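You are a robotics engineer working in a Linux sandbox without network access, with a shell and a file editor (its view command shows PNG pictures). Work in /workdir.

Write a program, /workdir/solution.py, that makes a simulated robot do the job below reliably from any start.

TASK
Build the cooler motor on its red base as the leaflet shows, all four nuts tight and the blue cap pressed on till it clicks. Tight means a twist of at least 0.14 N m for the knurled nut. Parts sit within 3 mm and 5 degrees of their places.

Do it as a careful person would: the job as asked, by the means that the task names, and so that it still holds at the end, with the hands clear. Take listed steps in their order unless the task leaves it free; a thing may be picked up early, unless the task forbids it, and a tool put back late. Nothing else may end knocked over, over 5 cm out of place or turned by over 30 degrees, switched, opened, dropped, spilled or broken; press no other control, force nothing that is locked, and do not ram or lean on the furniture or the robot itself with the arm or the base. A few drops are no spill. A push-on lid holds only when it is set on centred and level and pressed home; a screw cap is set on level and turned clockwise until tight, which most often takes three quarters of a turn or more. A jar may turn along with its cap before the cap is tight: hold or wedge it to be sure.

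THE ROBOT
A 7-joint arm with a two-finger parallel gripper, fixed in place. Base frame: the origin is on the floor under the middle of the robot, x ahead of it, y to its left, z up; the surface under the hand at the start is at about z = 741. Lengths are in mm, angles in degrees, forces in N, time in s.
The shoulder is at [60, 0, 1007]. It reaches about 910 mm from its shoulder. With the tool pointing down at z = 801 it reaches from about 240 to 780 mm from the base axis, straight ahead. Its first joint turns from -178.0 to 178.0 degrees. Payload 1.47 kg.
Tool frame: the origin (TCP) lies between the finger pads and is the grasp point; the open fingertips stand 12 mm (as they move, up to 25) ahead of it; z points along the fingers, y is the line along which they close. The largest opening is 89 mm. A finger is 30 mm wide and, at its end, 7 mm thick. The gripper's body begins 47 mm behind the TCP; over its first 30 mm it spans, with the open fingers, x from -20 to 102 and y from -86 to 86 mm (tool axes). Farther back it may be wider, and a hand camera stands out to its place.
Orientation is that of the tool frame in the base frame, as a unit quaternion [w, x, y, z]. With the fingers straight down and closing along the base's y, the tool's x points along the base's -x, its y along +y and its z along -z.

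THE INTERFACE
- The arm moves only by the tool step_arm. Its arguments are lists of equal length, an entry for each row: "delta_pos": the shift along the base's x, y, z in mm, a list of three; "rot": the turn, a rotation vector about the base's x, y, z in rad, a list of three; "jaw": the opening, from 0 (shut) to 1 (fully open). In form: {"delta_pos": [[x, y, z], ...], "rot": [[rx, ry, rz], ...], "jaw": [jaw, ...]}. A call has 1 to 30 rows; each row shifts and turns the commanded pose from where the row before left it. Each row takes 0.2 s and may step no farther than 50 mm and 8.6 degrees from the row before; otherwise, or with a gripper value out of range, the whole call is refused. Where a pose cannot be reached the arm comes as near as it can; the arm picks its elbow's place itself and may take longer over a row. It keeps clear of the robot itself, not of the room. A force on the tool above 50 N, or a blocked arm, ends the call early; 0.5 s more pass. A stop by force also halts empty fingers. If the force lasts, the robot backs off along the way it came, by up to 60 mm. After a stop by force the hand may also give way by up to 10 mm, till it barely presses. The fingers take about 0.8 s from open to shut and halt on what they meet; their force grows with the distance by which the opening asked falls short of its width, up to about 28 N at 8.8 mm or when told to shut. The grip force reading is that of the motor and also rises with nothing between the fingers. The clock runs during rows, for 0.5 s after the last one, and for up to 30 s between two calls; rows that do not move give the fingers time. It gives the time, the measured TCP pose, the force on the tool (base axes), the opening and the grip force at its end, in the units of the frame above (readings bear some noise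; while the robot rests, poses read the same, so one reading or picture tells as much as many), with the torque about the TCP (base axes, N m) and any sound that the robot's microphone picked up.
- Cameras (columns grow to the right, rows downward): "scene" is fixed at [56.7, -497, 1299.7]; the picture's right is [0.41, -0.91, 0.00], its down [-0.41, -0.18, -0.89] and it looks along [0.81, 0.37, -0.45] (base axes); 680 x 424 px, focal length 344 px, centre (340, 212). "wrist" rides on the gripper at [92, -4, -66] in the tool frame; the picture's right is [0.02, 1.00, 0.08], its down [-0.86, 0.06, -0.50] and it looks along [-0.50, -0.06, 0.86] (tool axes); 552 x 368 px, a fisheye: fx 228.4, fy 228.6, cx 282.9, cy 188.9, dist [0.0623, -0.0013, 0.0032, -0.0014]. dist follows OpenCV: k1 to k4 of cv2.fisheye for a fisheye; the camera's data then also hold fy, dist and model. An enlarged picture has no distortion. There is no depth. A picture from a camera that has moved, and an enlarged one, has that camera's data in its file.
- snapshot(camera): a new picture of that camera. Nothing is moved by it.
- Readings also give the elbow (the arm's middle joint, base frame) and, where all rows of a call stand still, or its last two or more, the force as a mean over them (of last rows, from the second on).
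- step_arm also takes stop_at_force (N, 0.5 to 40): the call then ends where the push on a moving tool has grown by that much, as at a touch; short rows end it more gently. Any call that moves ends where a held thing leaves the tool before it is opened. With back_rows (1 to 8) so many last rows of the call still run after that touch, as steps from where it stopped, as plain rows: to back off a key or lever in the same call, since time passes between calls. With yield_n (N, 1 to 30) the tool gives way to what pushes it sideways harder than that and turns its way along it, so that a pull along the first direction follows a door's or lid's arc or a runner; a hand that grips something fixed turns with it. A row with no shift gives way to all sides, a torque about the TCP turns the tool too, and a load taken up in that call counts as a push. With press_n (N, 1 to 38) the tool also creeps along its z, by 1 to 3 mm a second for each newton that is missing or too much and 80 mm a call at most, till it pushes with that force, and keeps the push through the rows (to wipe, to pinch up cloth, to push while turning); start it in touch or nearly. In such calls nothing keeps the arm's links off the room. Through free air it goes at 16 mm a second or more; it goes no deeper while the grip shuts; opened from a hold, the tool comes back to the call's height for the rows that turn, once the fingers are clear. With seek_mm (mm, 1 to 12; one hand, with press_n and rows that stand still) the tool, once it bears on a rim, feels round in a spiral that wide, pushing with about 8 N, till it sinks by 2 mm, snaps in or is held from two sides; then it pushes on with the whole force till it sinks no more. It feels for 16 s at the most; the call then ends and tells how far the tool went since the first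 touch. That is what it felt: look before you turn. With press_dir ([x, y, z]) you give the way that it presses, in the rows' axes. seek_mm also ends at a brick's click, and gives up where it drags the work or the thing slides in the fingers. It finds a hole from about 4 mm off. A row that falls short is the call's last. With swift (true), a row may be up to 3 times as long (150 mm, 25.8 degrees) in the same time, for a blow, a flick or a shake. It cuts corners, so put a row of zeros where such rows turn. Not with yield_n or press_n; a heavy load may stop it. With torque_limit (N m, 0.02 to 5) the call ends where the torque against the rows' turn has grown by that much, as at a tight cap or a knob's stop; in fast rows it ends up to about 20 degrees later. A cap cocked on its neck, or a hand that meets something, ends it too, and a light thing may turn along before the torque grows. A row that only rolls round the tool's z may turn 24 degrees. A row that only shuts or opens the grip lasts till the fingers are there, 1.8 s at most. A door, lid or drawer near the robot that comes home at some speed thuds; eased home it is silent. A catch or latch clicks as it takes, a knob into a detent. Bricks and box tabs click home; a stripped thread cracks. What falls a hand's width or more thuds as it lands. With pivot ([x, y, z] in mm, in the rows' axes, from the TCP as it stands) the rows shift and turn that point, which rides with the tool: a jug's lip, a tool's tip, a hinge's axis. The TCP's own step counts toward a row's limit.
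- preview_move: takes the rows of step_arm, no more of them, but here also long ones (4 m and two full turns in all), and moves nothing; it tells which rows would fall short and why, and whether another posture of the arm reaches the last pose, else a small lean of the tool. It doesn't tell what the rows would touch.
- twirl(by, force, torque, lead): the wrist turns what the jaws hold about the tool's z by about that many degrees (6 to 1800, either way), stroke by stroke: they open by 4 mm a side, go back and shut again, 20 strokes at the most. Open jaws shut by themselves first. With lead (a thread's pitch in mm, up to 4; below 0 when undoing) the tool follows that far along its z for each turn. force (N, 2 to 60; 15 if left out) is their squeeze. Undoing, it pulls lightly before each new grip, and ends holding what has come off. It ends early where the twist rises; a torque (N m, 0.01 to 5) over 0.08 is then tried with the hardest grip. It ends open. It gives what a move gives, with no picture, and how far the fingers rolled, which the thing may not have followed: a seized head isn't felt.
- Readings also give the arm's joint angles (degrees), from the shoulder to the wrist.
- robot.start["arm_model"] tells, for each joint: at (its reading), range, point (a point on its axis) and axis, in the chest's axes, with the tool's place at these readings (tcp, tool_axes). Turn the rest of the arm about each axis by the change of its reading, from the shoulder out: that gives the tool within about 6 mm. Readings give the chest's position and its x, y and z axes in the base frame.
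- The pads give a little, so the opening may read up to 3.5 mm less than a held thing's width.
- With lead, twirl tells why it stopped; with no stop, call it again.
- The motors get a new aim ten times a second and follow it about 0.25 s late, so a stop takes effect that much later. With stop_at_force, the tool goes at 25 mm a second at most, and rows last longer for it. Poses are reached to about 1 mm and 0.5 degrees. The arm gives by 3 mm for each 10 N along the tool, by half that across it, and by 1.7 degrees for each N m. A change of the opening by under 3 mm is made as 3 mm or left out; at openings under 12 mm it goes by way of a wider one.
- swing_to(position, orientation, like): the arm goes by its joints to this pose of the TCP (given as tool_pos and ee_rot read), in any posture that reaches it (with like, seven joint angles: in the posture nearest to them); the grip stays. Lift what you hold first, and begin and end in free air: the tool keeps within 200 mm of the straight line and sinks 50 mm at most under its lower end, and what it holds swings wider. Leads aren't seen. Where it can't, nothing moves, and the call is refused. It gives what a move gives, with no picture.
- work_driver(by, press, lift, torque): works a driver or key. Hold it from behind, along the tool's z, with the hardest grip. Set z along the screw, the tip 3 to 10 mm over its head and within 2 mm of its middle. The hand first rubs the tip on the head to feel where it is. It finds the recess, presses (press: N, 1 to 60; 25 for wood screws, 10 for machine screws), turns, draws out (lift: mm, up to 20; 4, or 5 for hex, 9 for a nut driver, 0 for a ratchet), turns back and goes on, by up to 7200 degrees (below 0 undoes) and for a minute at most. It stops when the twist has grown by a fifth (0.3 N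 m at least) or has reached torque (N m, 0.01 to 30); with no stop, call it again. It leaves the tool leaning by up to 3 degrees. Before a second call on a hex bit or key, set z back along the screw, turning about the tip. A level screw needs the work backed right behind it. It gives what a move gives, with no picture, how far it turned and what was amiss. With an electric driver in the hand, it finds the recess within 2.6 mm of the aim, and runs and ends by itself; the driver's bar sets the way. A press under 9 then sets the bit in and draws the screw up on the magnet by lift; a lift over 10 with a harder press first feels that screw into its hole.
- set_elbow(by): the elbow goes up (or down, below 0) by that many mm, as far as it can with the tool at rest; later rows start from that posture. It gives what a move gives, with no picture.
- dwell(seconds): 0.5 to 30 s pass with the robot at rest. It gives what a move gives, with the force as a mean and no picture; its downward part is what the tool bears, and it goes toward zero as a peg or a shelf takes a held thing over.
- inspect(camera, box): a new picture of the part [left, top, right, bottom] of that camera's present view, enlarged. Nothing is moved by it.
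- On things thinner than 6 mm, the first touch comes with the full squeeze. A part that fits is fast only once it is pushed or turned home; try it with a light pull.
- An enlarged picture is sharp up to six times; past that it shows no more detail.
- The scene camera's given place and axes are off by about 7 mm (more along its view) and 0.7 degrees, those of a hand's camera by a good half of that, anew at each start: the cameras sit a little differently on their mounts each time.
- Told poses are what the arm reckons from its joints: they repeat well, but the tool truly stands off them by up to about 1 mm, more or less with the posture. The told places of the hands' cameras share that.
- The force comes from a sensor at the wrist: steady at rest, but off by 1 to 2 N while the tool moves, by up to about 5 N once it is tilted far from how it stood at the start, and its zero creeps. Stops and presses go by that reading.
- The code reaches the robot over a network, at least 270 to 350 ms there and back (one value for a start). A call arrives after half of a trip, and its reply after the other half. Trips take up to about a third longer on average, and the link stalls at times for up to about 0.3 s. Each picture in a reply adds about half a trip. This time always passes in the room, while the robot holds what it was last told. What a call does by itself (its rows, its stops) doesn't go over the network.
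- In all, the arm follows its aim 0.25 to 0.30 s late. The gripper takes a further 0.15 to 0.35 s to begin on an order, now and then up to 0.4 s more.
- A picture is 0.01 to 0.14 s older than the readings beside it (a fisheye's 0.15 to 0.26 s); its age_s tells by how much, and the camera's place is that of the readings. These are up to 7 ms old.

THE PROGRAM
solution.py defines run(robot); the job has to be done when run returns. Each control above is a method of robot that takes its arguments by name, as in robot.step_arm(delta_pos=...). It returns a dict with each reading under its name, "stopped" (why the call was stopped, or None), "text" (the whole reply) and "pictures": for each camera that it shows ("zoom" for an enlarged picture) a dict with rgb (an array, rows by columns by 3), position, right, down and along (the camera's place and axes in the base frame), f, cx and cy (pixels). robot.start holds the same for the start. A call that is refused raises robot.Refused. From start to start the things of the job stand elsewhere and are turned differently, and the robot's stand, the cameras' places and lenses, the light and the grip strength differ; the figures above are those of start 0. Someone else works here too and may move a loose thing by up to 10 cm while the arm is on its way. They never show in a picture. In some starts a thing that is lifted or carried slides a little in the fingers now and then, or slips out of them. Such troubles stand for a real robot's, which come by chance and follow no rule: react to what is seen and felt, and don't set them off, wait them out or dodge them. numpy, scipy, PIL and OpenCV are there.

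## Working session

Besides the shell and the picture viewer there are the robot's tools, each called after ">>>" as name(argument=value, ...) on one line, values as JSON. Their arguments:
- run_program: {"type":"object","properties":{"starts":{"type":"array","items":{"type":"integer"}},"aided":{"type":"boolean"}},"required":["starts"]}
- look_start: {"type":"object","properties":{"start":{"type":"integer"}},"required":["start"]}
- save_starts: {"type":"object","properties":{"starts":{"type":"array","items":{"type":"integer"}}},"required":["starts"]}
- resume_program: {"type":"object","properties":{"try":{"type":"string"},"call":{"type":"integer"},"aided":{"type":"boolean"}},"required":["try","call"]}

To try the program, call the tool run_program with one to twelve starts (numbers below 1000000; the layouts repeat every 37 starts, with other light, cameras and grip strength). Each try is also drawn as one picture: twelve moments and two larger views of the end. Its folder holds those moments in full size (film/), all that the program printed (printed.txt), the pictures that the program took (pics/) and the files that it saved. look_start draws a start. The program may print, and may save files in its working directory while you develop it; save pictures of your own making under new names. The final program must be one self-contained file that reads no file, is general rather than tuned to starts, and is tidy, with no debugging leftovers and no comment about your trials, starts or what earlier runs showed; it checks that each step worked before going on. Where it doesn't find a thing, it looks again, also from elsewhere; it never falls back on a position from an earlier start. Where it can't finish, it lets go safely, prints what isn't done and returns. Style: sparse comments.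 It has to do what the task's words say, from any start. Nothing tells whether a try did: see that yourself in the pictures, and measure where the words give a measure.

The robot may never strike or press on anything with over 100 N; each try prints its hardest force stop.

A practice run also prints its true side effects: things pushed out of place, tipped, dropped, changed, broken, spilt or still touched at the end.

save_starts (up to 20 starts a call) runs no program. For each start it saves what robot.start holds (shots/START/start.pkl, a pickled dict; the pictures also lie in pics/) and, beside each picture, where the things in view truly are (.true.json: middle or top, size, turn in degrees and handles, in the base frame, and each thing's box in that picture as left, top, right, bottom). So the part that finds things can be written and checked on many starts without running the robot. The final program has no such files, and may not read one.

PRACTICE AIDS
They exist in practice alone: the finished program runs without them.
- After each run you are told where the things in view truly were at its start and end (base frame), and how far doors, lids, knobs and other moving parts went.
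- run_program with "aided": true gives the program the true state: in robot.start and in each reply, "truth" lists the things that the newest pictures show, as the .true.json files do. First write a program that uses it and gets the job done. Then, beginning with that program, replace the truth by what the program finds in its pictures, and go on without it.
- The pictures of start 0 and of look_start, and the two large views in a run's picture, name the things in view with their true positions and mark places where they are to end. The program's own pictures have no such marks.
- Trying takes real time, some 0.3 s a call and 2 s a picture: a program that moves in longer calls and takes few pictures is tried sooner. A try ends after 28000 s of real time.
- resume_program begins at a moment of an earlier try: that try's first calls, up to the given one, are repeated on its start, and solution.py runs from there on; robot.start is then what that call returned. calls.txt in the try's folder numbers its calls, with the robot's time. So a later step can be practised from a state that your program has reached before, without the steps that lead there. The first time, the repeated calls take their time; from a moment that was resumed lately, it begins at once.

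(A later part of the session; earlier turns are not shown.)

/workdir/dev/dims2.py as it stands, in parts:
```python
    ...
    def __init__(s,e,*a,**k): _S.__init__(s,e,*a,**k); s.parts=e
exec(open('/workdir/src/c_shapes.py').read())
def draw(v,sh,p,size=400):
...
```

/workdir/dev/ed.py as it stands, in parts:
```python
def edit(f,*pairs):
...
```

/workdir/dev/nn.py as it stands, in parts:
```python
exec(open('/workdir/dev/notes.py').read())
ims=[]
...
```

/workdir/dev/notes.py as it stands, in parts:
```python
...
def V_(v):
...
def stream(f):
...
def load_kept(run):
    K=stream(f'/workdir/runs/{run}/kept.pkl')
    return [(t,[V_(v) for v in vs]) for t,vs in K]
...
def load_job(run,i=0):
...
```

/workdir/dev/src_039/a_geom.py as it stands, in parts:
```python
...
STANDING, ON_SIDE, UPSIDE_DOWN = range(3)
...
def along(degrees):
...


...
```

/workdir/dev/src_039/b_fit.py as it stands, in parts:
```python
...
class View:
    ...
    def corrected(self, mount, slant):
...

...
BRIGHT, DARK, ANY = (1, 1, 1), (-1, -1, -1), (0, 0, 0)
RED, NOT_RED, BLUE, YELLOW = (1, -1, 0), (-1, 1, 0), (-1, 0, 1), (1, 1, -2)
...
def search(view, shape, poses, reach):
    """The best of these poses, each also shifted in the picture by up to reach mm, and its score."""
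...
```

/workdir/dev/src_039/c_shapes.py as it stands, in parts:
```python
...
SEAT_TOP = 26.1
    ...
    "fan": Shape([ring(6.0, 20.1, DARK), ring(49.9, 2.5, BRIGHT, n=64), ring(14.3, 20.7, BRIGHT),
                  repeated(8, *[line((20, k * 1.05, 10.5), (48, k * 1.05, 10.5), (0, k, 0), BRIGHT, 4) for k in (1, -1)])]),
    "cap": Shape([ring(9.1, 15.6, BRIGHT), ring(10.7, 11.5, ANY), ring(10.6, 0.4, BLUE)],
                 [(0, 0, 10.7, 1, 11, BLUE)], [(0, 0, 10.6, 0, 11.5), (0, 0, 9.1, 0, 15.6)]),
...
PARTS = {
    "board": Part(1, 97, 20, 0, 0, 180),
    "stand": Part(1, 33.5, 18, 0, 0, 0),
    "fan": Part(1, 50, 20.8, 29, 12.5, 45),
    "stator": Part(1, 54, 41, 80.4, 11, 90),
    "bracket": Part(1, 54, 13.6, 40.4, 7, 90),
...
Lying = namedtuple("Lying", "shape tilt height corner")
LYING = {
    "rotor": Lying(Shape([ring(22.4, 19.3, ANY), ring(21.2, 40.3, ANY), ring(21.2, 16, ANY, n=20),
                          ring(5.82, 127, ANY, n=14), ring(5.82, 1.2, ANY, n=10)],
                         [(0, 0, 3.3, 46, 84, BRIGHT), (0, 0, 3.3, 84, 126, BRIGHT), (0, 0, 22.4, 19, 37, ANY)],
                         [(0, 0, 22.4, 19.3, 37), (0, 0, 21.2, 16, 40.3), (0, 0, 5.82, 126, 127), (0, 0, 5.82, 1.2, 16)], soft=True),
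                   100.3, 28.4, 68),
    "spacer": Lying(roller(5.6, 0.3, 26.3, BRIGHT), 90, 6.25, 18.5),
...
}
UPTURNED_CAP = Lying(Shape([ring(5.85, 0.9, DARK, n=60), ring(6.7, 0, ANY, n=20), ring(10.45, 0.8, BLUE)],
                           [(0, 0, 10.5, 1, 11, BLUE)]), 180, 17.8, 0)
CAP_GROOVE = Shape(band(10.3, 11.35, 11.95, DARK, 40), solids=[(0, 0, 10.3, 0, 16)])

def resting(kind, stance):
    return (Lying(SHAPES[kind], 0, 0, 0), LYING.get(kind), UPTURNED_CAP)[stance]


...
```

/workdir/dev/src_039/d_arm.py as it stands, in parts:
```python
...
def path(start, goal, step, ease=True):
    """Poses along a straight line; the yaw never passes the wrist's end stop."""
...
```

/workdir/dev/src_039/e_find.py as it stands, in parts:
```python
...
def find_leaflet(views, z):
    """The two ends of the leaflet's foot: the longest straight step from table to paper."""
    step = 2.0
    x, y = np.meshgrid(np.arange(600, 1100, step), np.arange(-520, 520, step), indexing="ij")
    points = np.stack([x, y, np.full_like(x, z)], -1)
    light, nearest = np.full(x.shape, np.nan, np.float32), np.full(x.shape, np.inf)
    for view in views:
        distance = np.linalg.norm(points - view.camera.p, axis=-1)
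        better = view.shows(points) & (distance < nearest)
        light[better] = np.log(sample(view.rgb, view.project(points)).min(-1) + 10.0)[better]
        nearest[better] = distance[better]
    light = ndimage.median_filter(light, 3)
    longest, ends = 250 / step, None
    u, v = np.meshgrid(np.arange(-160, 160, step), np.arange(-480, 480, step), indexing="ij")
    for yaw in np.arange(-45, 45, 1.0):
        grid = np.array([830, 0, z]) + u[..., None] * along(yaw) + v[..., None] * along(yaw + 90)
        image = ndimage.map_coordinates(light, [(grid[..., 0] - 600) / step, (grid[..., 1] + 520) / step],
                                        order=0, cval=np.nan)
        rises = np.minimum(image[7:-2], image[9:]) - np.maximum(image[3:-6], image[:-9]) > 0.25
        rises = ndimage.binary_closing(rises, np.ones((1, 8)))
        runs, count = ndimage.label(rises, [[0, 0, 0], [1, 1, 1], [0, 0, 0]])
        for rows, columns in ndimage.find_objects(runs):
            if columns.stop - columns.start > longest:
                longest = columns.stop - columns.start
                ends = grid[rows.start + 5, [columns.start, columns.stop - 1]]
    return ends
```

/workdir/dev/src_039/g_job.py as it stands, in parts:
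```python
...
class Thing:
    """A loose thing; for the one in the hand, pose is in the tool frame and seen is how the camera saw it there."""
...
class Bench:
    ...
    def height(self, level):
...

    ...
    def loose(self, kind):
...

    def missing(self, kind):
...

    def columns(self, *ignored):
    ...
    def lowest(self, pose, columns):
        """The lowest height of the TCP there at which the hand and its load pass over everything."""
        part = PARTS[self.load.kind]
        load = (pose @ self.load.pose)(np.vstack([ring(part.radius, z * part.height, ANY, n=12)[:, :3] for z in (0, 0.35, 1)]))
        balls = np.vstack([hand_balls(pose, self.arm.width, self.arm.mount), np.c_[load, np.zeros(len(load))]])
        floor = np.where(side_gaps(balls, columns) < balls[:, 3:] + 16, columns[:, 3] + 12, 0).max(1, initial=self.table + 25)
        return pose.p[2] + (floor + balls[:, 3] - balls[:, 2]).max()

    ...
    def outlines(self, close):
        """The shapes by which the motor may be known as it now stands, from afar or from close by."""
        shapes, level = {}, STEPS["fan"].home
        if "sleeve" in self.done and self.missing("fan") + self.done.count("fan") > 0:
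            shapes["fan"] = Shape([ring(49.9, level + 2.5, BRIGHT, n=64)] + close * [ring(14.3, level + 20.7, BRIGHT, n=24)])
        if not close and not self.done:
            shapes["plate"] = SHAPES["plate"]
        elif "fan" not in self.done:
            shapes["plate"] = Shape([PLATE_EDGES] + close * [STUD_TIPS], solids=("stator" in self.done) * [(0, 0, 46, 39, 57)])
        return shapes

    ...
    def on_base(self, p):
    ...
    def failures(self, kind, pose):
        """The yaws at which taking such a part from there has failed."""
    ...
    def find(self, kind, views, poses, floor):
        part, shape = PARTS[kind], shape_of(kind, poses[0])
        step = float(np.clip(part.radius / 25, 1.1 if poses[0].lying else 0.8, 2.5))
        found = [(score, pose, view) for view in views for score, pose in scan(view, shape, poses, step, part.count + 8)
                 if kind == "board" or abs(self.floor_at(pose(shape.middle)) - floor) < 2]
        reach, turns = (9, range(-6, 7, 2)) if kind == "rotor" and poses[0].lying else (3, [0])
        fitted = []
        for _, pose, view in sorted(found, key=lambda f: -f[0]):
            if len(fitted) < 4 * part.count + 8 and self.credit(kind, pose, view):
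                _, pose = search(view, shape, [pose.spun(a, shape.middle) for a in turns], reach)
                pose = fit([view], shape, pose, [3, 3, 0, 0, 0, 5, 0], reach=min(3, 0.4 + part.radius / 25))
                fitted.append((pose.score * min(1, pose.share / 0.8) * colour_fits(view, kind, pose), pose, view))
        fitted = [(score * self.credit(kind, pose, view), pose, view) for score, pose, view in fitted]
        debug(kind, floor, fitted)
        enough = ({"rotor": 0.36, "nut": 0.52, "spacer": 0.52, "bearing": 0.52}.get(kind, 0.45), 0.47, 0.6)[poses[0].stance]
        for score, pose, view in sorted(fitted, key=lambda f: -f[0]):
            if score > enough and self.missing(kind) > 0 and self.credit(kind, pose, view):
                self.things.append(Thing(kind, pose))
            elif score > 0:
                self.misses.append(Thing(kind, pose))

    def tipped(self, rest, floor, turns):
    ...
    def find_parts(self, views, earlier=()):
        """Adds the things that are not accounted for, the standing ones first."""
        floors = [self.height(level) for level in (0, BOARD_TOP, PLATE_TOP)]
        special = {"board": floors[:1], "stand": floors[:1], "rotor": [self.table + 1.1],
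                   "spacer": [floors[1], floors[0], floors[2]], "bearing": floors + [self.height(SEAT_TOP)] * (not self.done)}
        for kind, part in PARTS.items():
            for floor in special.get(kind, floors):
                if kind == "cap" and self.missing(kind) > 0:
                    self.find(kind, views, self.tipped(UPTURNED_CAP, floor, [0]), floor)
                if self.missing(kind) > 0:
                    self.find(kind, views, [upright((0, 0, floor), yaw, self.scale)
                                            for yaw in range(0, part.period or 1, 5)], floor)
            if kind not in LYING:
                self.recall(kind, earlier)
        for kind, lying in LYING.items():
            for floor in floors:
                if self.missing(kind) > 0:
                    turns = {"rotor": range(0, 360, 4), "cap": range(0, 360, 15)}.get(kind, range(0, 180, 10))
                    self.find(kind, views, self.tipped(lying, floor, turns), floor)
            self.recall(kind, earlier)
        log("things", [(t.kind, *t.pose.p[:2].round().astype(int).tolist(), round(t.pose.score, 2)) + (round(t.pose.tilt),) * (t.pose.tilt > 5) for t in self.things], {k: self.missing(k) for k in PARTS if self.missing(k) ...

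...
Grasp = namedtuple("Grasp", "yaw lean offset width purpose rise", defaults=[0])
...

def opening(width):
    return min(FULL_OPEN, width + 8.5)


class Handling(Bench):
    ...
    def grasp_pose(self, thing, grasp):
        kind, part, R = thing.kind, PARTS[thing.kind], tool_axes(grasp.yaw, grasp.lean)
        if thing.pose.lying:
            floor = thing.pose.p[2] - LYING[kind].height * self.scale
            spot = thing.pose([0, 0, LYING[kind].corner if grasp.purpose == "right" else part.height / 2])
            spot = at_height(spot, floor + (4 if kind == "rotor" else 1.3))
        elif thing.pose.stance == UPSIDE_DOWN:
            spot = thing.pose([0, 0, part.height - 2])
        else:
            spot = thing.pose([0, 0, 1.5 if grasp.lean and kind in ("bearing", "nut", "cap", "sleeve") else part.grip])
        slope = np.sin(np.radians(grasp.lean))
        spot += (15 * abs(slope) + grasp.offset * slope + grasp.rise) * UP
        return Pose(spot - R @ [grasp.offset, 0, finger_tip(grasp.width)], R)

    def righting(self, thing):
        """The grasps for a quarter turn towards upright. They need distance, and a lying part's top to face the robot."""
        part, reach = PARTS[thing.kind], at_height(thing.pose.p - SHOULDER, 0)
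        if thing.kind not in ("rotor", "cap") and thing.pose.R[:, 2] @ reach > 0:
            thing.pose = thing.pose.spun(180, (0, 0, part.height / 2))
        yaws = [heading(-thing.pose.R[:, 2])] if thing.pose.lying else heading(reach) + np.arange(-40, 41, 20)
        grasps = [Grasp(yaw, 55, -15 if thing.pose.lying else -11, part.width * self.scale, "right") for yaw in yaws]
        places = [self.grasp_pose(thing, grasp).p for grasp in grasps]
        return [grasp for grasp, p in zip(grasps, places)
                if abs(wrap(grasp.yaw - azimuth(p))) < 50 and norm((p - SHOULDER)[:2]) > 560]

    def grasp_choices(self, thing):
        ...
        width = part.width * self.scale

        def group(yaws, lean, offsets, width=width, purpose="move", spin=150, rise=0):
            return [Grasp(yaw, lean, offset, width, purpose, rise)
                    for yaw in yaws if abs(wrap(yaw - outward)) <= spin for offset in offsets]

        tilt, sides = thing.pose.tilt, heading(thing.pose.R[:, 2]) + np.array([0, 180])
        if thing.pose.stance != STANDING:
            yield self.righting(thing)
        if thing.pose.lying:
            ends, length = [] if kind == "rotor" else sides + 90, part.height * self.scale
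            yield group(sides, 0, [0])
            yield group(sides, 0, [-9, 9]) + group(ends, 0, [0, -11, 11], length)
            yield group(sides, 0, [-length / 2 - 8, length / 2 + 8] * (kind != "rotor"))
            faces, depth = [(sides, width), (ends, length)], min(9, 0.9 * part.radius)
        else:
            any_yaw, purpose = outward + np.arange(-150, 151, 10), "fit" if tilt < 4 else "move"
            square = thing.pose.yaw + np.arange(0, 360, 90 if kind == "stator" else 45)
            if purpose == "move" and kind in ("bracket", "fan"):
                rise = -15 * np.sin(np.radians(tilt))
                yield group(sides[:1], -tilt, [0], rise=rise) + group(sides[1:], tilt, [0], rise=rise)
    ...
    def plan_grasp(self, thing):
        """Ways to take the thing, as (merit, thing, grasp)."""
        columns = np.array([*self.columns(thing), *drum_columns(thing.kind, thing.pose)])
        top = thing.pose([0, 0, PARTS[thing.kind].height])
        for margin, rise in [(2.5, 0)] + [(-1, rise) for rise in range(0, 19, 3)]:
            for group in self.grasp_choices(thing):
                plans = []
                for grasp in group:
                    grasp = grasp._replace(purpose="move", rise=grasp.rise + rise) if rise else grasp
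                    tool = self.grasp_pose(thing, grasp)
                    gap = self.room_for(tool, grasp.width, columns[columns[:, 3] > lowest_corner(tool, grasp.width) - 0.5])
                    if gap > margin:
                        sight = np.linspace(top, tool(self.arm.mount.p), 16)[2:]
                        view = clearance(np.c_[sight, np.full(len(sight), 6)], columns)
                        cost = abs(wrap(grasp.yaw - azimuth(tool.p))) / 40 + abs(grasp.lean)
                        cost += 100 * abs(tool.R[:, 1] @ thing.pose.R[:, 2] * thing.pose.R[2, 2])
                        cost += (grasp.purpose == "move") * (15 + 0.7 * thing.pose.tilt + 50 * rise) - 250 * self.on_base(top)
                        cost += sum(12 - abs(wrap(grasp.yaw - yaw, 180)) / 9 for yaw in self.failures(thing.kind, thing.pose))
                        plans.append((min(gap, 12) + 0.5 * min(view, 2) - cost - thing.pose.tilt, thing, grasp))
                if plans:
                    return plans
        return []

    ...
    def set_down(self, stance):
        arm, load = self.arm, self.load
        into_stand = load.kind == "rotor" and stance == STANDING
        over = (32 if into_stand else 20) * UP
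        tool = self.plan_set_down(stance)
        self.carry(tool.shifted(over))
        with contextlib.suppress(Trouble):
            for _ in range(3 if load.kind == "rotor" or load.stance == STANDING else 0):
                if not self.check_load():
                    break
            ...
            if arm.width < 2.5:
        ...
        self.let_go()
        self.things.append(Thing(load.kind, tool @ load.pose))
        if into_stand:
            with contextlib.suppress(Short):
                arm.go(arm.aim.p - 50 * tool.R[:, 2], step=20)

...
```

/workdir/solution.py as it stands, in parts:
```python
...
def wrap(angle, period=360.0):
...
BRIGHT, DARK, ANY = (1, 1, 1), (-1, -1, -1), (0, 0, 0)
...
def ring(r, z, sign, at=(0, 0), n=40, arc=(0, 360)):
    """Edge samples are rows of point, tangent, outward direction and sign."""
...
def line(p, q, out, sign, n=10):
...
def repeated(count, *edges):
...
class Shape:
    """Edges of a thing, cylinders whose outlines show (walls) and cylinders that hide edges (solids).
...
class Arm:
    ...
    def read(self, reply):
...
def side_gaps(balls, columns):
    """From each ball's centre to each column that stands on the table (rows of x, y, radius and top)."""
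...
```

```bash
cd /workdir && export OMP_NUM_THREADS=1 && for l in 413 461 1067 1069 1115 1222 1435 1436 1626; do sed -n ${l}p solution.py; done; cat > /tmp/e.py <<'E'
exec(open('/workdir/dev/ed.py').read())
edit('e_find.py','runs, count = ndimage','runs, _ = ndimage')
edit('c_shapes.py',
'''                  repeated(8, *[line((20, k * 1.05, 10.5), (48, k * 1.05, 10.5), (0, k, 0), BRIGHT, 4) for k in (1, -1)])]),''',
'''                  repeated(8, *[line((20, k * 1.05, 10.5), (48, k * 1.05, 10.5), (0, k, 0), BRIGHT, 4)
                                for k in (1, -1)])]),''',
'''(0, 0, 5.82, 126, 127), (0, 0, 5.82, 1.2, 16)], soft=True),
                   100.3, 28.4, 68),''','''(0, 0, 5.82, 126, 127), (0, 0, 5.82, 1.2, 16)],
                         soft=True), 100.3, 28.4, 68),''')
edit('g_job.py',
'''        load = (pose @ self.load.pose)(np.vstack([ring(part.radius, z * part.height, ANY, n=12)[:, :3] for z in (0, 0.35, 1)]))
''','''        hull = np.vstack([ring(part.radius, z * part.height, ANY, n=12)[:, :3] for z in (0, 0.35, 1)])
        load = (pose @ self.load.pose)(hull)
''',
'''        floor = np.where(side_gaps(balls, columns) < balls[:, 3:] + 16, columns[:, 3] + 12, 0).max(1, initial=self.table + 25)
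''','''        over = side_gaps(balls, columns) < balls[:, 3:] + 16
        floor = np.where(over, columns[:, 3] + 12, 0).max(1, initial=self.table + 25)
''',
'''            shapes["fan"] = Shape([ring(49.9, level + 2.5, BRIGHT, n=64)] + close * [ring(14.3, level + 20.7, BRIGHT, n=24)])
''','''            rim, hub = ring(49.9, level + 2.5, BRIGHT, n=64), ring(14.3, level + 20.7, BRIGHT, n=24)
            shapes["fan"] = Shape([rim] + close * [hub])
''',
'''                   "spacer": [floors[1], floors[0], floors[2]], "bearing": floors + [self.height(SEAT_TOP)] * (not self.done)}''',
'''                   "spacer": [floors[1], floors[0], floors[2]],
                   "bearing": floors + [self.height(SEAT_TOP)] * (not self.done)}''',
'''                        cost += (grasp.purpose == "move") * (15 + 0.7 * thing.pose.tilt + 50 * rise) - 250 * self.on_base(top)
                        cost += sum(12 - abs(wrap(grasp.yaw - yaw, 180)) / 9 for yaw in self.failures(thing.kind, thing.pose))
''','''                        cost += (grasp.purpose == "move") * (15 + 0.7 * thing.pose.tilt + 50 * rise)
                        cost += sum(12 - abs(wrap(grasp.yaw - yaw, 180)) / 9 for yaw in failed) - 250 * self.on_base(top)
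''',
'''        top = thing.pose([0, 0, PARTS[thing.kind].height])
''','''        top, failed = thing.pose([0, 0, PARTS[thing.kind].height]), self.failures(thing.kind, thing.pose)
''')
E
python3 /tmp/e.py; python3 dev/final.py; python3 -m py_compile solution.py && cp solution.py dev/final_1.py; python3 dev/pb.py 039 | tail -15 | cut -c1-160; grep -h "cpu" runs/039_*/log.txt | cut -c1-80
```

```text
                                         38 * DIAGONAL + k * 6.95 * ACROSS + 5.5 * UP, k * ACROSS, RED, 5) for k in (1, -1)]),
                         [(0, 0, 22.4, 19.3, 37), (0, 0, 21.2, 16, 40.3), (0, 0, 5.82, 126, 127), (0, 0, 5.82, 1.2, 16)], soft=True),
        load = (pose @ self.load.pose)(np.vstack([ring(part.radius, z * part.height, ANY, n=12)[:, :3] for z in (0, 0.35, 1)]))
        floor = np.where(side_gaps(balls, columns) < balls[:, 3:] + 16, columns[:, 3] + 12, 0).max(1, initial=self.table + 25)
            shapes["plate"] = Shape([PLATE_EDGES] + close * [STUD_TIPS], solids=("stator" in self.done) * [(0, 0, 46, 39, 57)])
                   "spacer": [floors[1], floors[0], floors[2]], "bearing": floors + [self.height(SEAT_TOP)] * (not self.done)}
                        cost += (grasp.purpose == "move") * (15 + 0.7 * thing.pose.tilt + 50 * rise) - 250 * self.on_base(top)
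                        cost += sum(12 - abs(wrap(grasp.yaw - yaw, 180)) / 9 for yaw in self.failures(thing.kind, thing.pose))
        found = fit([view], SHAPES[guide], search(view, SHAPES[guide], [guess], reach)[1], [3, 3, 0, 0, 0, 0, 0.02], reach=0.5)
undefined set()
1892 lines; over 125: [413, 1119, 1631]
lower bearing  -0.6:2/2 -0.3:2/5 0.0:0/2 9.0:0/1 | pushed 4 retried 0 of 10
spacer         -1.2:0/6 -0.9:0/5 -0.6:0/22 -0.3:1/21 0.0:1/15 0.3:0/7 0.6:0/4 | pushed 2 retried 0 of 80
stator         -0.6:0/3 -0.3:0/3 0.0:0/2 0.3:0/1 9.0:0/1 | pushed 0 retried 0 of 10
rotor          -1.2:0/1 -0.9:0/3 -0.6:0/1 -0.3:0/3 0.0:0/1 0.3:0/1 | pushed 0 retried 0 of 10
bracket        -0.6:0/2 -0.3:0/1 0.0:0/5 0.3:0/1 0.6:0/1 | pushed 0 retried 0 of 10
upper bearing  -0.9:1/1 -0.3:4/4 0.0:4/4 9.0:1/1 | pushed 10 retried 0 of 10
nut            -0.6:0/3 -0.3:0/2 0.0:0/9 0.3:0/16 0.6:0/5 9.0:1/5 | pushed 1 retried 0 of 40
sleeve         -0.6:0/1 -0.3:0/3 0.0:0/3 0.3:0/3 | pushed 0 retried 0 of 10
fan            -0.6:0/1 -0.3:0/1 0.0:0/2 0.3:0/2 0.6:0/1 9.0:0/1 | pushed 0 retried 0 of 8
cap            -0.9:0/1 -0.3:0/1 0.0:0/3 0.3:0/2 9.0:0/1 | pushed 0 retried 0 of 8
[981 1915s 2831r] 11:41:29 cpu 113.193 MB 198
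[843 1694s 2970r] 11:44:29 cpu 71.134 MB 203
[990 1935s 2908r] 11:43:09 cpu 97.409 MB 194
[890 1770s 2773r] 11:40:33 cpu 72.381 MB 196
[932 1849s 2785r] 11:40:45 cpu 84.105 MB 192
[847 1708s 2734r] 11:40:35 cpu 122.104 MB 194
[949 1863s 2973r] 11:44:11 cpu 114.075 MB 194
[871 1771s 2985r] 11:44:26 cpu 72.391 MB 206
[1026 2053s 3008r] 11:44:48 cpu 169.106 MB 204
[991 1987s 3162r] 11:47:02 cpu 77.762 MB 194
```

>>> run_program(starts=[90,91,112])

```text
start 90: the program ran to its end; ended at 2482 s after 1277 calls; force stops 0; side effects: none; picture: runs/040_start90/film.png
truly, at the start (base frame, mm): motor base middle [609.0, 69.0, 786.0], turned -110.0 degrees; sealed bearing middle [783.0, 228.0, 740.0], turned -82.0 degrees; sealed bearing middle [804.0, 134.0, 740.0], turned -48.0 degrees; stud spacer middle [493.0, 388.0, 758.0], turned -179.0 degrees; stud spacer middle [507.0, 324.0, 758.0], turned -70.0 degrees; stud spacer middle [483.0, 289.0, 758.0], turned 104.0 degrees; stud spacer middle [473.0, 263.0, 758.0], turned 37.0 degrees; stud spacer middle [564.0, 368.0, 758.0], turned -177.0 degrees; stud spacer middle [552.0, 302.0, 758.0], turned -119.0 degrees; stud spacer middle [520.0, 270.0, 758.0], turned 96.0 degrees; stud spacer middle [519.0, 230.0, 758.0], turned 135.0 degrees; rewound stator middle [542.0, -97.0, 756.0], turned -75.0 degrees; motor rotor middle [526.0, -227.0, 800.0], turned -82.0 degrees; bearing bracket middle [759.0, 15.0, 742.0], turned -129.0 degrees; shaft sleeve middle [683.0, 375.0, 744.0], turned -101.0 degrees; cooling fan middle [723.0, -193.0, 746.0], turned -67.0 degrees
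truly, at the end (base frame, mm): motor base middle [609.0, 69.0, 786.0], turned -110.0 degrees; sealed bearing middle [608.0, 69.0, 828.0], turned -55.0 degrees; stud spacer middle [627.0, 29.0, 761.0], turned 166.0 degrees; stud spacer middle [568.0, 51.0, 804.0], turned 63.0 degrees; stud spacer middle [590.0, 110.0, 804.0], turned -71.0 degrees; stud spacer middle [568.0, 51.0, 761.0], turned -173.0 degrees; stud spacer middle [627.0, 29.0, 804.0], turned 45.0 degrees; rewound stator middle [608.0, 70.0, 783.0], turned -110.0 degrees; motor rotor middle [608.0, 69.0, 818.0], turned -76.0 degrees; bearing bracket middle [608.0, 69.0, 824.0], turned -110.0 degrees; shaft sleeve middle [608.0, 69.0, 841.0], turned -161.0 degrees; cooling fan middle [705.0, -114.0, 746.0], turned 42.0 degrees; knurled nut middle [627.0, 29.0, 829.0], turned 174.0 degrees; knurled nut middle [590.0, 109.0, 829.0], turned -119.0 degrees; knurled nut middle [569.0, 51.0, 829.0], turned -142.0 degrees; knurled nut middle [649.0, 88.0, 829.0], turned -129.0 degrees
Stopped: no fan is found within reach. Not done: 1 x fan, 1 x cap.

start 91: the program ran to its end; ended at 1449 s after 700 calls; force stops 0; side effects: none; picture: runs/040_start91/film.png
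truly, at the start (base frame, mm): motor base middle [599.0, -96.0, 787.0], turned -87.0 degrees; sealed bearing middle [717.0, 19.0, 740.0], turned -78.0 degrees; sealed bearing middle [701.0, 235.0, 740.0], turned -106.0 degrees; stud spacer middle [608.0, 184.0, 759.0], turned -162.0 degrees; stud spacer middle [596.0, 149.0, 759.0], turned 4.0 degrees; stud spacer middle [610.0, 107.0, 759.0], turned 61.0 degrees; stud spacer middle [586.0, 60.0, 759.0], turned 83.0 degrees; stud spacer middle [663.0, 181.0, 759.0], turned 128.0 degrees; stud spacer middle [635.0, 167.0, 759.0], turned 158.0 degrees; stud spacer middle [646.0, 124.0, 759.0], turned -161.0 degrees; stud spacer middle [644.0, 90.0, 759.0], turned 123.0 degrees; rewound stator middle [457.0, -185.0, 756.0], turned -98.0 degrees; motor rotor middle [595.0, -326.0, 801.0], turned -34.0 degrees; bearing bracket middle [654.0, -233.0, 742.0], turned -82.0 degrees; shaft sleeve middle [744.0, 87.0, 744.0], turned -109.0 degrees; cooling fan middle [726.0, -352.0, 746.0], turned -85.0 degrees
truly, at the end (base frame, mm): motor base middle [599.0, -95.0, 787.0], turned -87.0 degrees; stud spacer middle [569.0, -129.0, 761.0], turned 32.0 degrees; stud spacer middle [632.0, -125.0, 761.0], turned 22.0 degrees; stud spacer middle [632.0, -125.0, 806.0], turned 176.0 degrees; stud spacer middle [566.0, -65.0, 806.0], turned 173.0 degrees; stud spacer middle [569.0, -128.0, 806.0], turned 61.0 degrees; rewound stator middle [599.0, -95.0, 784.0], turned -87.0 degrees; motor rotor middle [599.0, -95.0, 819.0], turned 1.0 degrees; bearing bracket middle [599.0, -95.0, 826.0], turned -87.0 degrees; cooling fan middle [599.0, -95.0, 862.0], turned -42.0 degrees; knurled nut middle [569.0, -129.0, 831.0], turned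 116.0 degrees; knurled nut middle [632.0, -126.0, 831.0], turned 1.0 degrees; knurled nut middle [566.0, -65.0, 831.0], turned -24.0 degrees; shaft cap middle [599.0, -95.0, 882.0], turned -109.0 degrees; peg board middle [619.0, 134.0, 745.0], turned -100.0 degrees
The motor is built.

start 112: the program ran to its end; ended at 1487 s after 730 calls; force stops 0; side effects: none; picture: runs/040_start112/film.png
truly, at the start (base frame, mm): motor base middle [606.0, -10.0, 795.0], turned -92.0 degrees; sealed bearing middle [790.0, 80.0, 748.0], turned -96.0 degrees; sealed bearing middle [721.0, 239.0, 748.0], turned -72.0 degrees; stud spacer middle [591.0, 227.0, 766.0], turned -148.0 degrees; stud spacer middle [583.0, 200.0, 766.0], turned -143.0 degrees; stud spacer middle [571.0, 122.0, 766.0], turned -133.0 degrees; stud spacer middle [586.0, 102.0, 766.0], turned 175.0 degrees; stud spacer middle [626.0, 231.0, 766.0], turned 17.0 degrees; stud spacer middle [622.0, 192.0, 766.0], turned -137.0 degrees; stud spacer middle [609.0, 152.0, 766.0], turned 134.0 degrees; stud spacer middle [638.0, 105.0, 766.0], turned -107.0 degrees; rewound stator middle [471.0, -82.0, 764.0], turned -81.0 degrees; motor rotor middle [604.0, -361.0, 760.0], turned -121.0 degrees; bearing bracket middle [688.0, -221.0, 750.0], turned -92.0 degrees; shaft sleeve middle [727.0, 121.0, 752.0], turned -78.0 degrees; cooling fan middle [779.0, -322.0, 754.0], turned -81.0 degrees
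truly, at the end (base frame, mm): motor base middle [606.0, -10.0, 795.0], turned -92.0 degrees; stud spacer middle [575.0, 23.0, 814.0], turned -106.0 degrees; stud spacer middle [572.0, -41.0, 814.0], turned 177.0 degrees; stud spacer middle [575.0, 24.0, 769.0], turned 14.0 degrees; rewound stator middle [606.0, -10.0, 791.0], turned -2.0 degrees; motor rotor middle [606.0, -10.0, 828.0], turned 77.0 degrees; bearing bracket middle [606.0, -10.0, 834.0], turned -92.0 degrees; cooling fan middle [606.0, -10.0, 871.0], turned -48.0 degrees; knurled nut middle [575.0, 23.0, 839.0], turned 154.0 degrees; knurled nut middle [639.0, 21.0, 839.0], turned -124.0 degrees; shaft cap middle [606.0, -10.0, 891.0], turned -91.0 degrees; peg board middle [604.0, 160.0, 753.0], turned -93.0 degrees; rotor block middle [485.0, -279.0, 752.0], turned -167.0 degrees
The motor is built.
```

```bash
cd /workdir && export OMP_NUM_THREADS=1 && ls runs/040_start90 runs/040_start90/film; ls runs/040_start90/pics | wc -l; ls runs/040_start90/pics | head -5; ls runs/040_start90/pics | tail -3; head -3 runs/040_start90/calls.txt; grep -v -E "^[0-9]+ [0-9.]+ s (step_arm|inspect|swing_to|dwell|snapshot)$" runs/040_start90/calls.txt | head; cat runs/040_start90/printed.txt
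```

```text
runs/040_start90:
calls.txt
film
film.png
pics
printed.txt
solution.py

runs/040_start90/film:
00_0s.png
01_53s.png
02_139s.png
03_224s.png
04_354s.png
05_548s.png
06_841s.png
07_1044s.png
08_1290s.png
09_1588s.png
10_2060s.png
11_2482s.png
1100
000_scene.json
000_scene.png
000_wrist.json
000_wrist.png
001_wrist.json
995_zoom.png
998_zoom.json
998_zoom.png
1 0.3 s snapshot
2 1.7 s step_arm
3 2.8 s step_arm
Stopped: no fan is found within reach. Not done: 1 x fan, 1 x cap.
```

View /workdir/runs/040_start90/film.png

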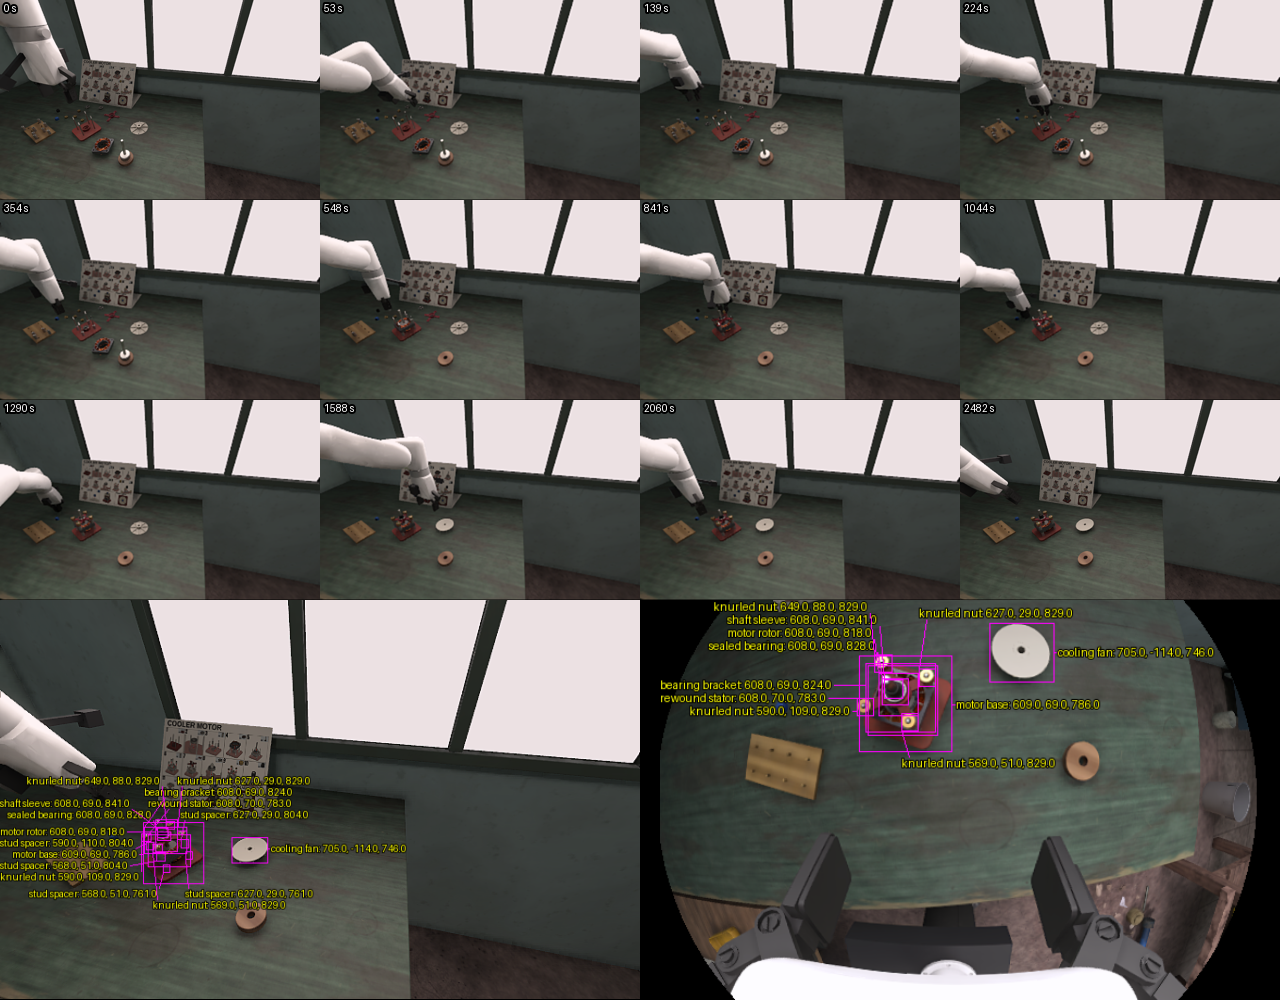

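```bash
cd /workdir && export OMP_NUM_THREADS=1 && python3 - <<'E'
import glob,re,collections,cv2,numpy as np
picks=collections.Counter(); slips=collections.Counter(); per=[]
for f in sorted(glob.glob('runs/0[23]*/log.txt')):
    kind=None; inj=False; n=0; t=open(f).read()
    if 'resumed' in t: continue
    for l in t.splitlines():
        m=re.search(r'\] pick (\w+)',l)
        if m: kind=m[1]; inj=False
        if '] grip ' in l: picks[kind]+=1
        if 'INJECT' in l: inj=True
        if 'SLIP True' in l and not inj: slips[kind]+=1; n+=1
    if 'ALL DONE' in t and '===== cap' in t: per.append(n)
print({k:(slips[k],picks[k]) for k in picks}); print(collections.Counter(per))
calls=[l.split() for l in open('runs/040_start90/calls.txt')]
ids=[int(c[0]) for c in calls if 1300<float(c[1])<1375 and c[3]=='inspect']
print([(c[0],c[1],c[3][:2]) for c in calls if 1325<float(c[1])<1370])
ims=[]
for i in ids[:10]:
    im=cv2.imread(glob.glob(f'runs/040_start90/pics/{i:03d}_zoom.png')[0]); im=cv2.resize(im,(240,240),interpolation=cv2.INTER_AREA); cv2.putText(im,str(i),(3,14),0,0.5,(0,255,255),1); ims.append(im)
while len(ims)<10: ims.append(ims[0]*0)
cv2.imwrite('pics/a.png',np.vstack([np.hstack(ims[:5]),np.hstack(ims[5:])]))
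E
```

```text
{'bearing': (13, 244), 'spacer': (9, 728), 'stator': (3, 82), 'rotor': (4, 115), 'bracket': (5, 91), 'nut': (10, 425), 'sleeve': (0, 106), 'fan': (8, 112), 'cap': (2, 202)}
Counter({0: 31, 2: 7, 1: 5, 3: 2, 5: 1, 4: 1})
[('649', '1327.0', 'st'), ('650', '1328.8', 'st'), ('651', '1331.0', 'st'), ('652', '1331.3', 'in'), ('653', '1334.7', 'st'), ('654', '1335.0', 'in'), ('655', '1335.6', 'in'), ('656', '1339.4', 'st'), ('657', '1339.7', 'in'), ('658', '1342.3', 'st'), ('659', '1345.4', 'st'), ('660', '1347.6', 'st'), ('661', '1348.0', 'in'), ('662', '1349.8', 'st'), ('663', '1350.1', 'in'), ('664', '1354.7', 'st'), ('665', '1356.6', 'st'), ('666', '1359.6', 'st'), ('667', '1360.8', 'sw'), ('668', '1361.1', 'in'), ('669', '1361.6', 'in'), ('670', '1362.1', 'in'), ('671', '1364.5', 'st'), ('672', '1366.7', 'st'), ('673', '1368.7', 'sw'), ('674', '1369.0', 'in')]Traceback (most recent call last):
  File "<stdin>", line 19, in <module>
IndexError: list index out of range
```

View /workdir/pics/a.png

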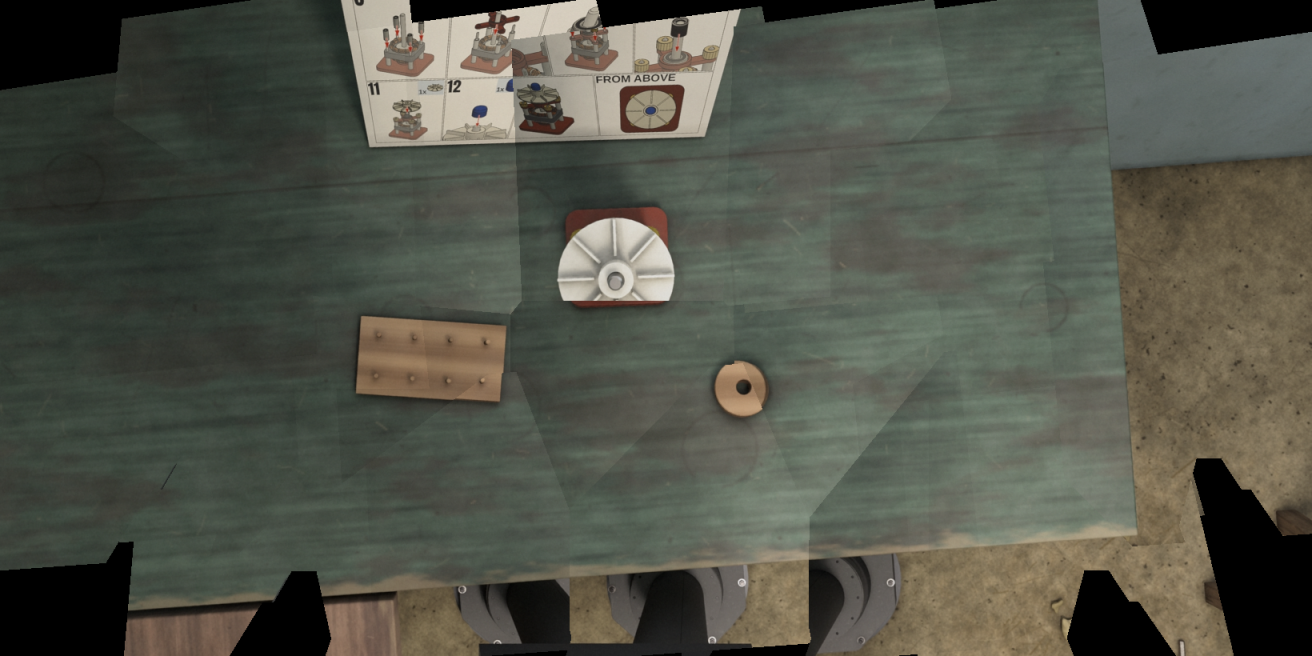

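```bash
cd /workdir && export OMP_NUM_THREADS=1 && python3 - <<'E'
import glob,re,cv2,numpy as np,os
fs=sorted(f for f in glob.glob('runs/040_start90/pics/6[4-7]?_zoom.png') if 650<int(os.path.basename(f)[:3])<680)
print([os.path.basename(f)[:3] for f in fs]); ims=[]
for f in fs[:14]:
    im=cv2.resize(cv2.imread(f),(200,200),interpolation=cv2.INTER_AREA); cv2.putText(im,os.path.basename(f)[:3],(3,14),0,0.5,(0,255,255),1); ims.append(im)
while len(ims)<14: ims.append(ims[0]*0)
cv2.imwrite('pics/a.png',np.vstack([np.hstack(ims[:7]),np.hstack(ims[7:])]))
for f in sorted(glob.glob('runs/0[23]*/log.txt')):
    kind=None; inj=False; t=open(f).read()
    if 'resumed' in t: continue
    for l in t.splitlines():
        m=re.search(r'\] pick (\w+) (\[.*?\])',l)
        if m: kind=m[1]; at=m[2]; inj=False
        if 'INJECT' in l: inj=True
        if 'SLIP True' in l and not inj and kind in('fan','bracket'): print(f[5:17],kind,at,l.split('True')[1].split(']')[0])
        if 'UNSEEN' in l and 'tilt 1' in l and re.search(r'UNSEEN (bracket|stator).*tilt 1\d\d',l): print(f[5:17],l[:110].strip())
E
```

```text
['676', '678', '679']
023_start10/ fan [ 644.67 -260.31  730.91]  [ 643.  -258.3  793.6
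023_start6/l fan [ 640.75 -248.18  731.8 ]  [ 590.  -190.7  881.4
026_start11/ fan [ 702.27 -373.45  749.48]  [ 683.1 -384.9  819.5
026_start12/ fan [ 743.54 -286.01  738.03]  [ 655.  -265.   802.9
027_start21/ fan [ 614.26 -320.    731.98]  [ 646.4 -205.5  923.2
035_start49/ bracket [ 725.36 -153.33  738.92]  [ 712.  -103.3  863.5
035_start49/ bracket [708.3  -83.79 738.92]  [708.9 -84.8 880.9
037_start74/ fan [ 671.87 -339.49  739.32]  [596.4 -33.4 940.1
037_start79/ bracket [ 753.08 -139.73  740.57]  [ 748.2 -138.2  856. 
039_start76/ bracket [ 710.38 -192.8   737.24]  [ 702.  -172.6  867.2
039_start86/ fan [ 646.56 -251.52  738.97]  [661.3 -46.6 926.1
039_start88/ bracket [ 605.76 -143.02  730.97]  [ 605.6 -143.4  838.1
039_start88/ fan [ 509.16 -120.35  730.97]  [638.5 -22.5 925.2
```

View /workdir/pics/a.png

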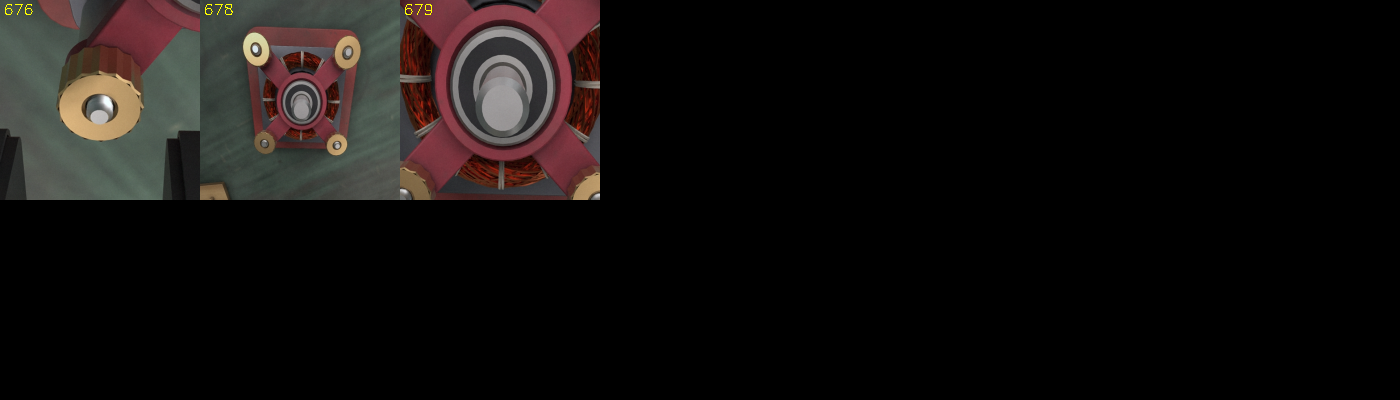

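```bash
cd /workdir && export OMP_NUM_THREADS=1 && cp -r src dev/src_040 && cat > /tmp/e.py <<'E'
exec(open('/workdir/dev/ed.py').read())
edit('c_shapes.py',
('UPTURNED_CAP = ','CAP_GROOVE'),'''UPTURNED = {
    "cap": Lying(Shape([ring(5.85, 0.9, DARK, n=60), ring(6.7, 0, ANY, n=20), ring(10.45, 0.8, BLUE)],
                       [(0, 0, 10.5, 1, 11, BLUE)]), 180, 17.8, 16),
    "fan": Lying(Shape([ring(49.9, 0.2, BRIGHT, n=64), ring(6.2, 0.5, DARK, n=24)]), 180, 20.8, 5.7),
}
FAN_ON_RIM = Lying(None, 72, 47.5, 0)  # Let go like this, it tips onto its flat side.
''',
'LYING.get(kind), UPTURNED_CAP)','LYING.get(kind, FAN_ON_RIM), UPTURNED.get(kind))')
edit('g_job.py',
'self.tipped(UPTURNED_CAP, floor, [0])','self.tipped(UPTURNED[kind], floor, [0])',
'''            if kind not in LYING:
                self.recall''','''            if kind == "fan" and self.missing(kind) > 0:
                self.find(kind, views, self.tipped(UPTURNED[kind], self.table, [0]), self.table)
            if kind not in LYING:
                self.recall''',
'''            spot = thing.pose([0, 0, part.height - 2])
''','''            spot = thing.pose([0, 0, UPTURNED[kind].corner])
            if kind == "fan":
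                spot -= np.sqrt((part.radius * self.scale) ** 2 - (FAN_CHORD / 2) ** 2) * along(grasp.yaw)
''',
'''        grasps = [Grasp(yaw, 55, -15 if thing.pose.lying else -11, part.width * self.scale, "right") for yaw in yaws]
''','''        offset, width = (-8, FAN_CHORD) if thing.kind == "fan" else (-15 if thing.pose.lying else -11, part.width * self.scale)
        grasps = [Grasp(yaw, 55, offset, width, "right") for yaw in yaws]
''',
'''            yield self.righting(thing)
''','''            yield self.righting(thing)
        if thing.pose.stance != STANDING and kind == "fan":
            yield group(outward + np.arange(-150, 151, 10), 0, [15], FAN_CHORD)
            return
''',
'''

def opening(width):''','''FAN_CHORD = 86.5  # An upturned fan is wider than the jaws open; it is taken across this chord of its rim.


def opening(width):''',
'''        self.things.append(Thing(load.kind, tool @ load.pose))
        if into_stand:
''','''        tips_over = resting(load.kind, stance) is FAN_ON_RIM
        if not tips_over:
            self.things.append(Thing(load.kind, tool @ load.pose))
        if into_stand or tips_over:
''')
E
python3 /tmp/e.py; cat > /tmp/t.py <<'E'
exec(open('/workdir/dev/notes.py').read())
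def debug(kind,floor,fitted):
    if kind=='fan' and fitted and fitted[0][1].stance==2: print('   up',[(round(s,2),p.p[:2].round().tolist()) for s,p,v in sorted(fitted,key=lambda f:-f[0])[:3]])
def log(*a): pass
for run,ks in (('039_start84',(2,)),('039_start88',(-2,)),('039_start76',(0,5,6)),('039_start82',(3,)),('039_start85',(5,))):
    K=stream(f'/workdir/runs/{run}/kept.pkl')
    for k in ks:
        job=load_job(run,18); views=[V_(v) for v in K[k][1]]
        if k==0: views=[v.corrected(job.arm.mount,job.arm.slant) for v in views]
        job.things=[t for t in job.things if t.kind!='fan']; print(run,k,len(views))
        job.find('fan',views,job.tipped(UPTURNED['fan'],job.table,[0]),job.table)
        for t in job.loose('fan'):
            pl=job.plan_grasp(t); print('   plan',max(pl,key=lambda p:p[0])[2] if pl else None)
E
python3 /tmp/t.py; echo 'TRIES=4' > /tmp/x.py; dev/mk.sh 20 '039_start84' /tmp/x.py
```

```text
039_start84 2 13
   up [(0.93, [678.0, -233.0]), (0.92, [678.0, -233.0]), (0.17, [695.0, 87.0])]
   plan Grasp(yaw=np.float64(-0.6809873773275648), lean=55, offset=-8, width=86.5, purpose='right', rise=0)
039_start88 -2 13
   up [(0.93, [588.0, -102.0]), (0.92, [588.0, -101.0]), (0.77, [588.0, -103.0])]
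   plan Grasp(yaw=np.float64(-10.912159102675728), lean=0, offset=15, width=86.5, purpose='move', rise=0)
039_start76 0 13
   up [(0.45, [793.0, -331.0]), (0.41, [793.0, -331.0]), (0.39, [793.0, -331.0])]
039_start76 5 13
   up [(0.42, [654.0, -127.0]), (0.31, [657.0, -130.0]), (0.31, [652.0, -128.0])]
039_start76 6 13
   up [(0.38, [655.0, -130.0]), (0.32, [651.0, -125.0]), (0.32, [655.0, -125.0])]
039_start82 3 13
   up [(0.43, [617.0, -266.0]), (0.38, [620.0, -268.0]), (0.19, [668.0, -587.0])]
039_start85 5 13
   up [(0.56, [571.0, -288.0]), (0.49, [571.0, -288.0]), (0.24, [562.0, -286.0])]
```

```bash
cd /workdir && export OMP_NUM_THREADS=1 && cat > /tmp/e.py <<'E'
exec(open('/workdir/dev/ed.py').read())
edit('g_job.py',
'''        enough = ({"rotor": 0.36, "nut": 0.52, "spacer": 0.52, "bearing": 0.52}.get(kind, 0.45), 0.47, 0.6)[poses[0].stance]
''','''        enough = ({"rotor": 0.36, "nut": 0.52, "spacer": 0.52, "bearing": 0.52}.get(kind, 0.45), 0.47,
                  0.7 if kind == "fan" else 0.6)[poses[0].stance]
''')
E
python3 /tmp/e.py; echo 'TRIES=4' > /tmp/x.py; dev/mk.sh 20 '039_start84' /tmp/x.py; grep -c FAN_CHORD solution.py
```

```text
4
```

>>> resume_program(try="039_start84", call=650, aided=true)

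```text
start 84: the program ran to its end; ended at 1566 s after 122 calls; force stops 0; side effects: none; picture: runs/041_start84/film.png
truly, at the start (base frame, mm): motor base middle [657.0, -86.0, 782.0], turned -89.0 degrees; sealed bearing middle [797.0, -5.0, 736.0], turned -122.0 degrees; sealed bearing middle [773.0, 69.0, 736.0], turned -133.0 degrees; stud spacer middle [591.0, 149.0, 754.0], turned -80.0 degrees; stud spacer middle [566.0, 127.0, 754.0], turned 100.0 degrees; stud spacer middle [572.0, 104.0, 754.0], turned -164.0 degrees; stud spacer middle [576.0, 72.0, 754.0], turned -165.0 degrees; stud spacer middle [617.0, 173.0, 754.0], turned -5.0 degrees; stud spacer middle [617.0, 140.0, 754.0], turned 47.0 degrees; stud spacer middle [629.0, 91.0, 754.0], turned -15.0 degrees; stud spacer middle [602.0, 31.0, 754.0], turned 55.0 degrees; rewound stator middle [597.0, -225.0, 752.0], turned -63.0 degrees; motor rotor middle [448.0, -242.0, 795.0], turned 106.0 degrees; bearing bracket middle [737.0, -422.0, 738.0], turned -104.0 degrees; shaft sleeve middle [735.0, 135.0, 740.0], turned -73.0 degrees; cooling fan middle [749.0, -198.0, 742.0], turned -77.0 degrees
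truly, at the end (base frame, mm): motor base middle [656.0, -86.0, 782.0], turned -89.0 degrees; sealed bearing middle [656.0, -85.0, 822.0], turned -141.0 degrees; stud spacer middle [686.0, -54.0, 799.0], turned -89.0 degrees; stud spacer middle [626.0, -117.0, 799.0], turned -167.0 degrees; stud spacer middle [625.0, -55.0, 799.0], turned 169.0 degrees; stud spacer middle [626.0, -117.0, 757.0], turned -122.0 degrees; stud spacer middle [687.0, -115.0, 799.0], turned 47.0 degrees; rewound stator middle [656.0, -86.0, 778.0], turned 1.0 degrees; motor rotor middle [656.0, -85.0, 812.0], turned 138.0 degrees; bearing bracket middle [656.0, -85.0, 819.0], turned -89.0 degrees; shaft sleeve middle [656.0, -85.0, 835.0], turned -83.0 degrees; cooling fan middle [723.0, -229.0, 742.0], turned 37.0 degrees; knurled nut middle [625.0, -56.0, 823.0], turned 27.0 degrees; knurled nut middle [686.0, -54.0, 823.0], turned 47.0 degrees; knurled nut middle [687.0, -116.0, 823.0], turned 43.0 degrees; knurled nut middle [626.0, -117.0, 823.0], turned 72.0 degrees
```

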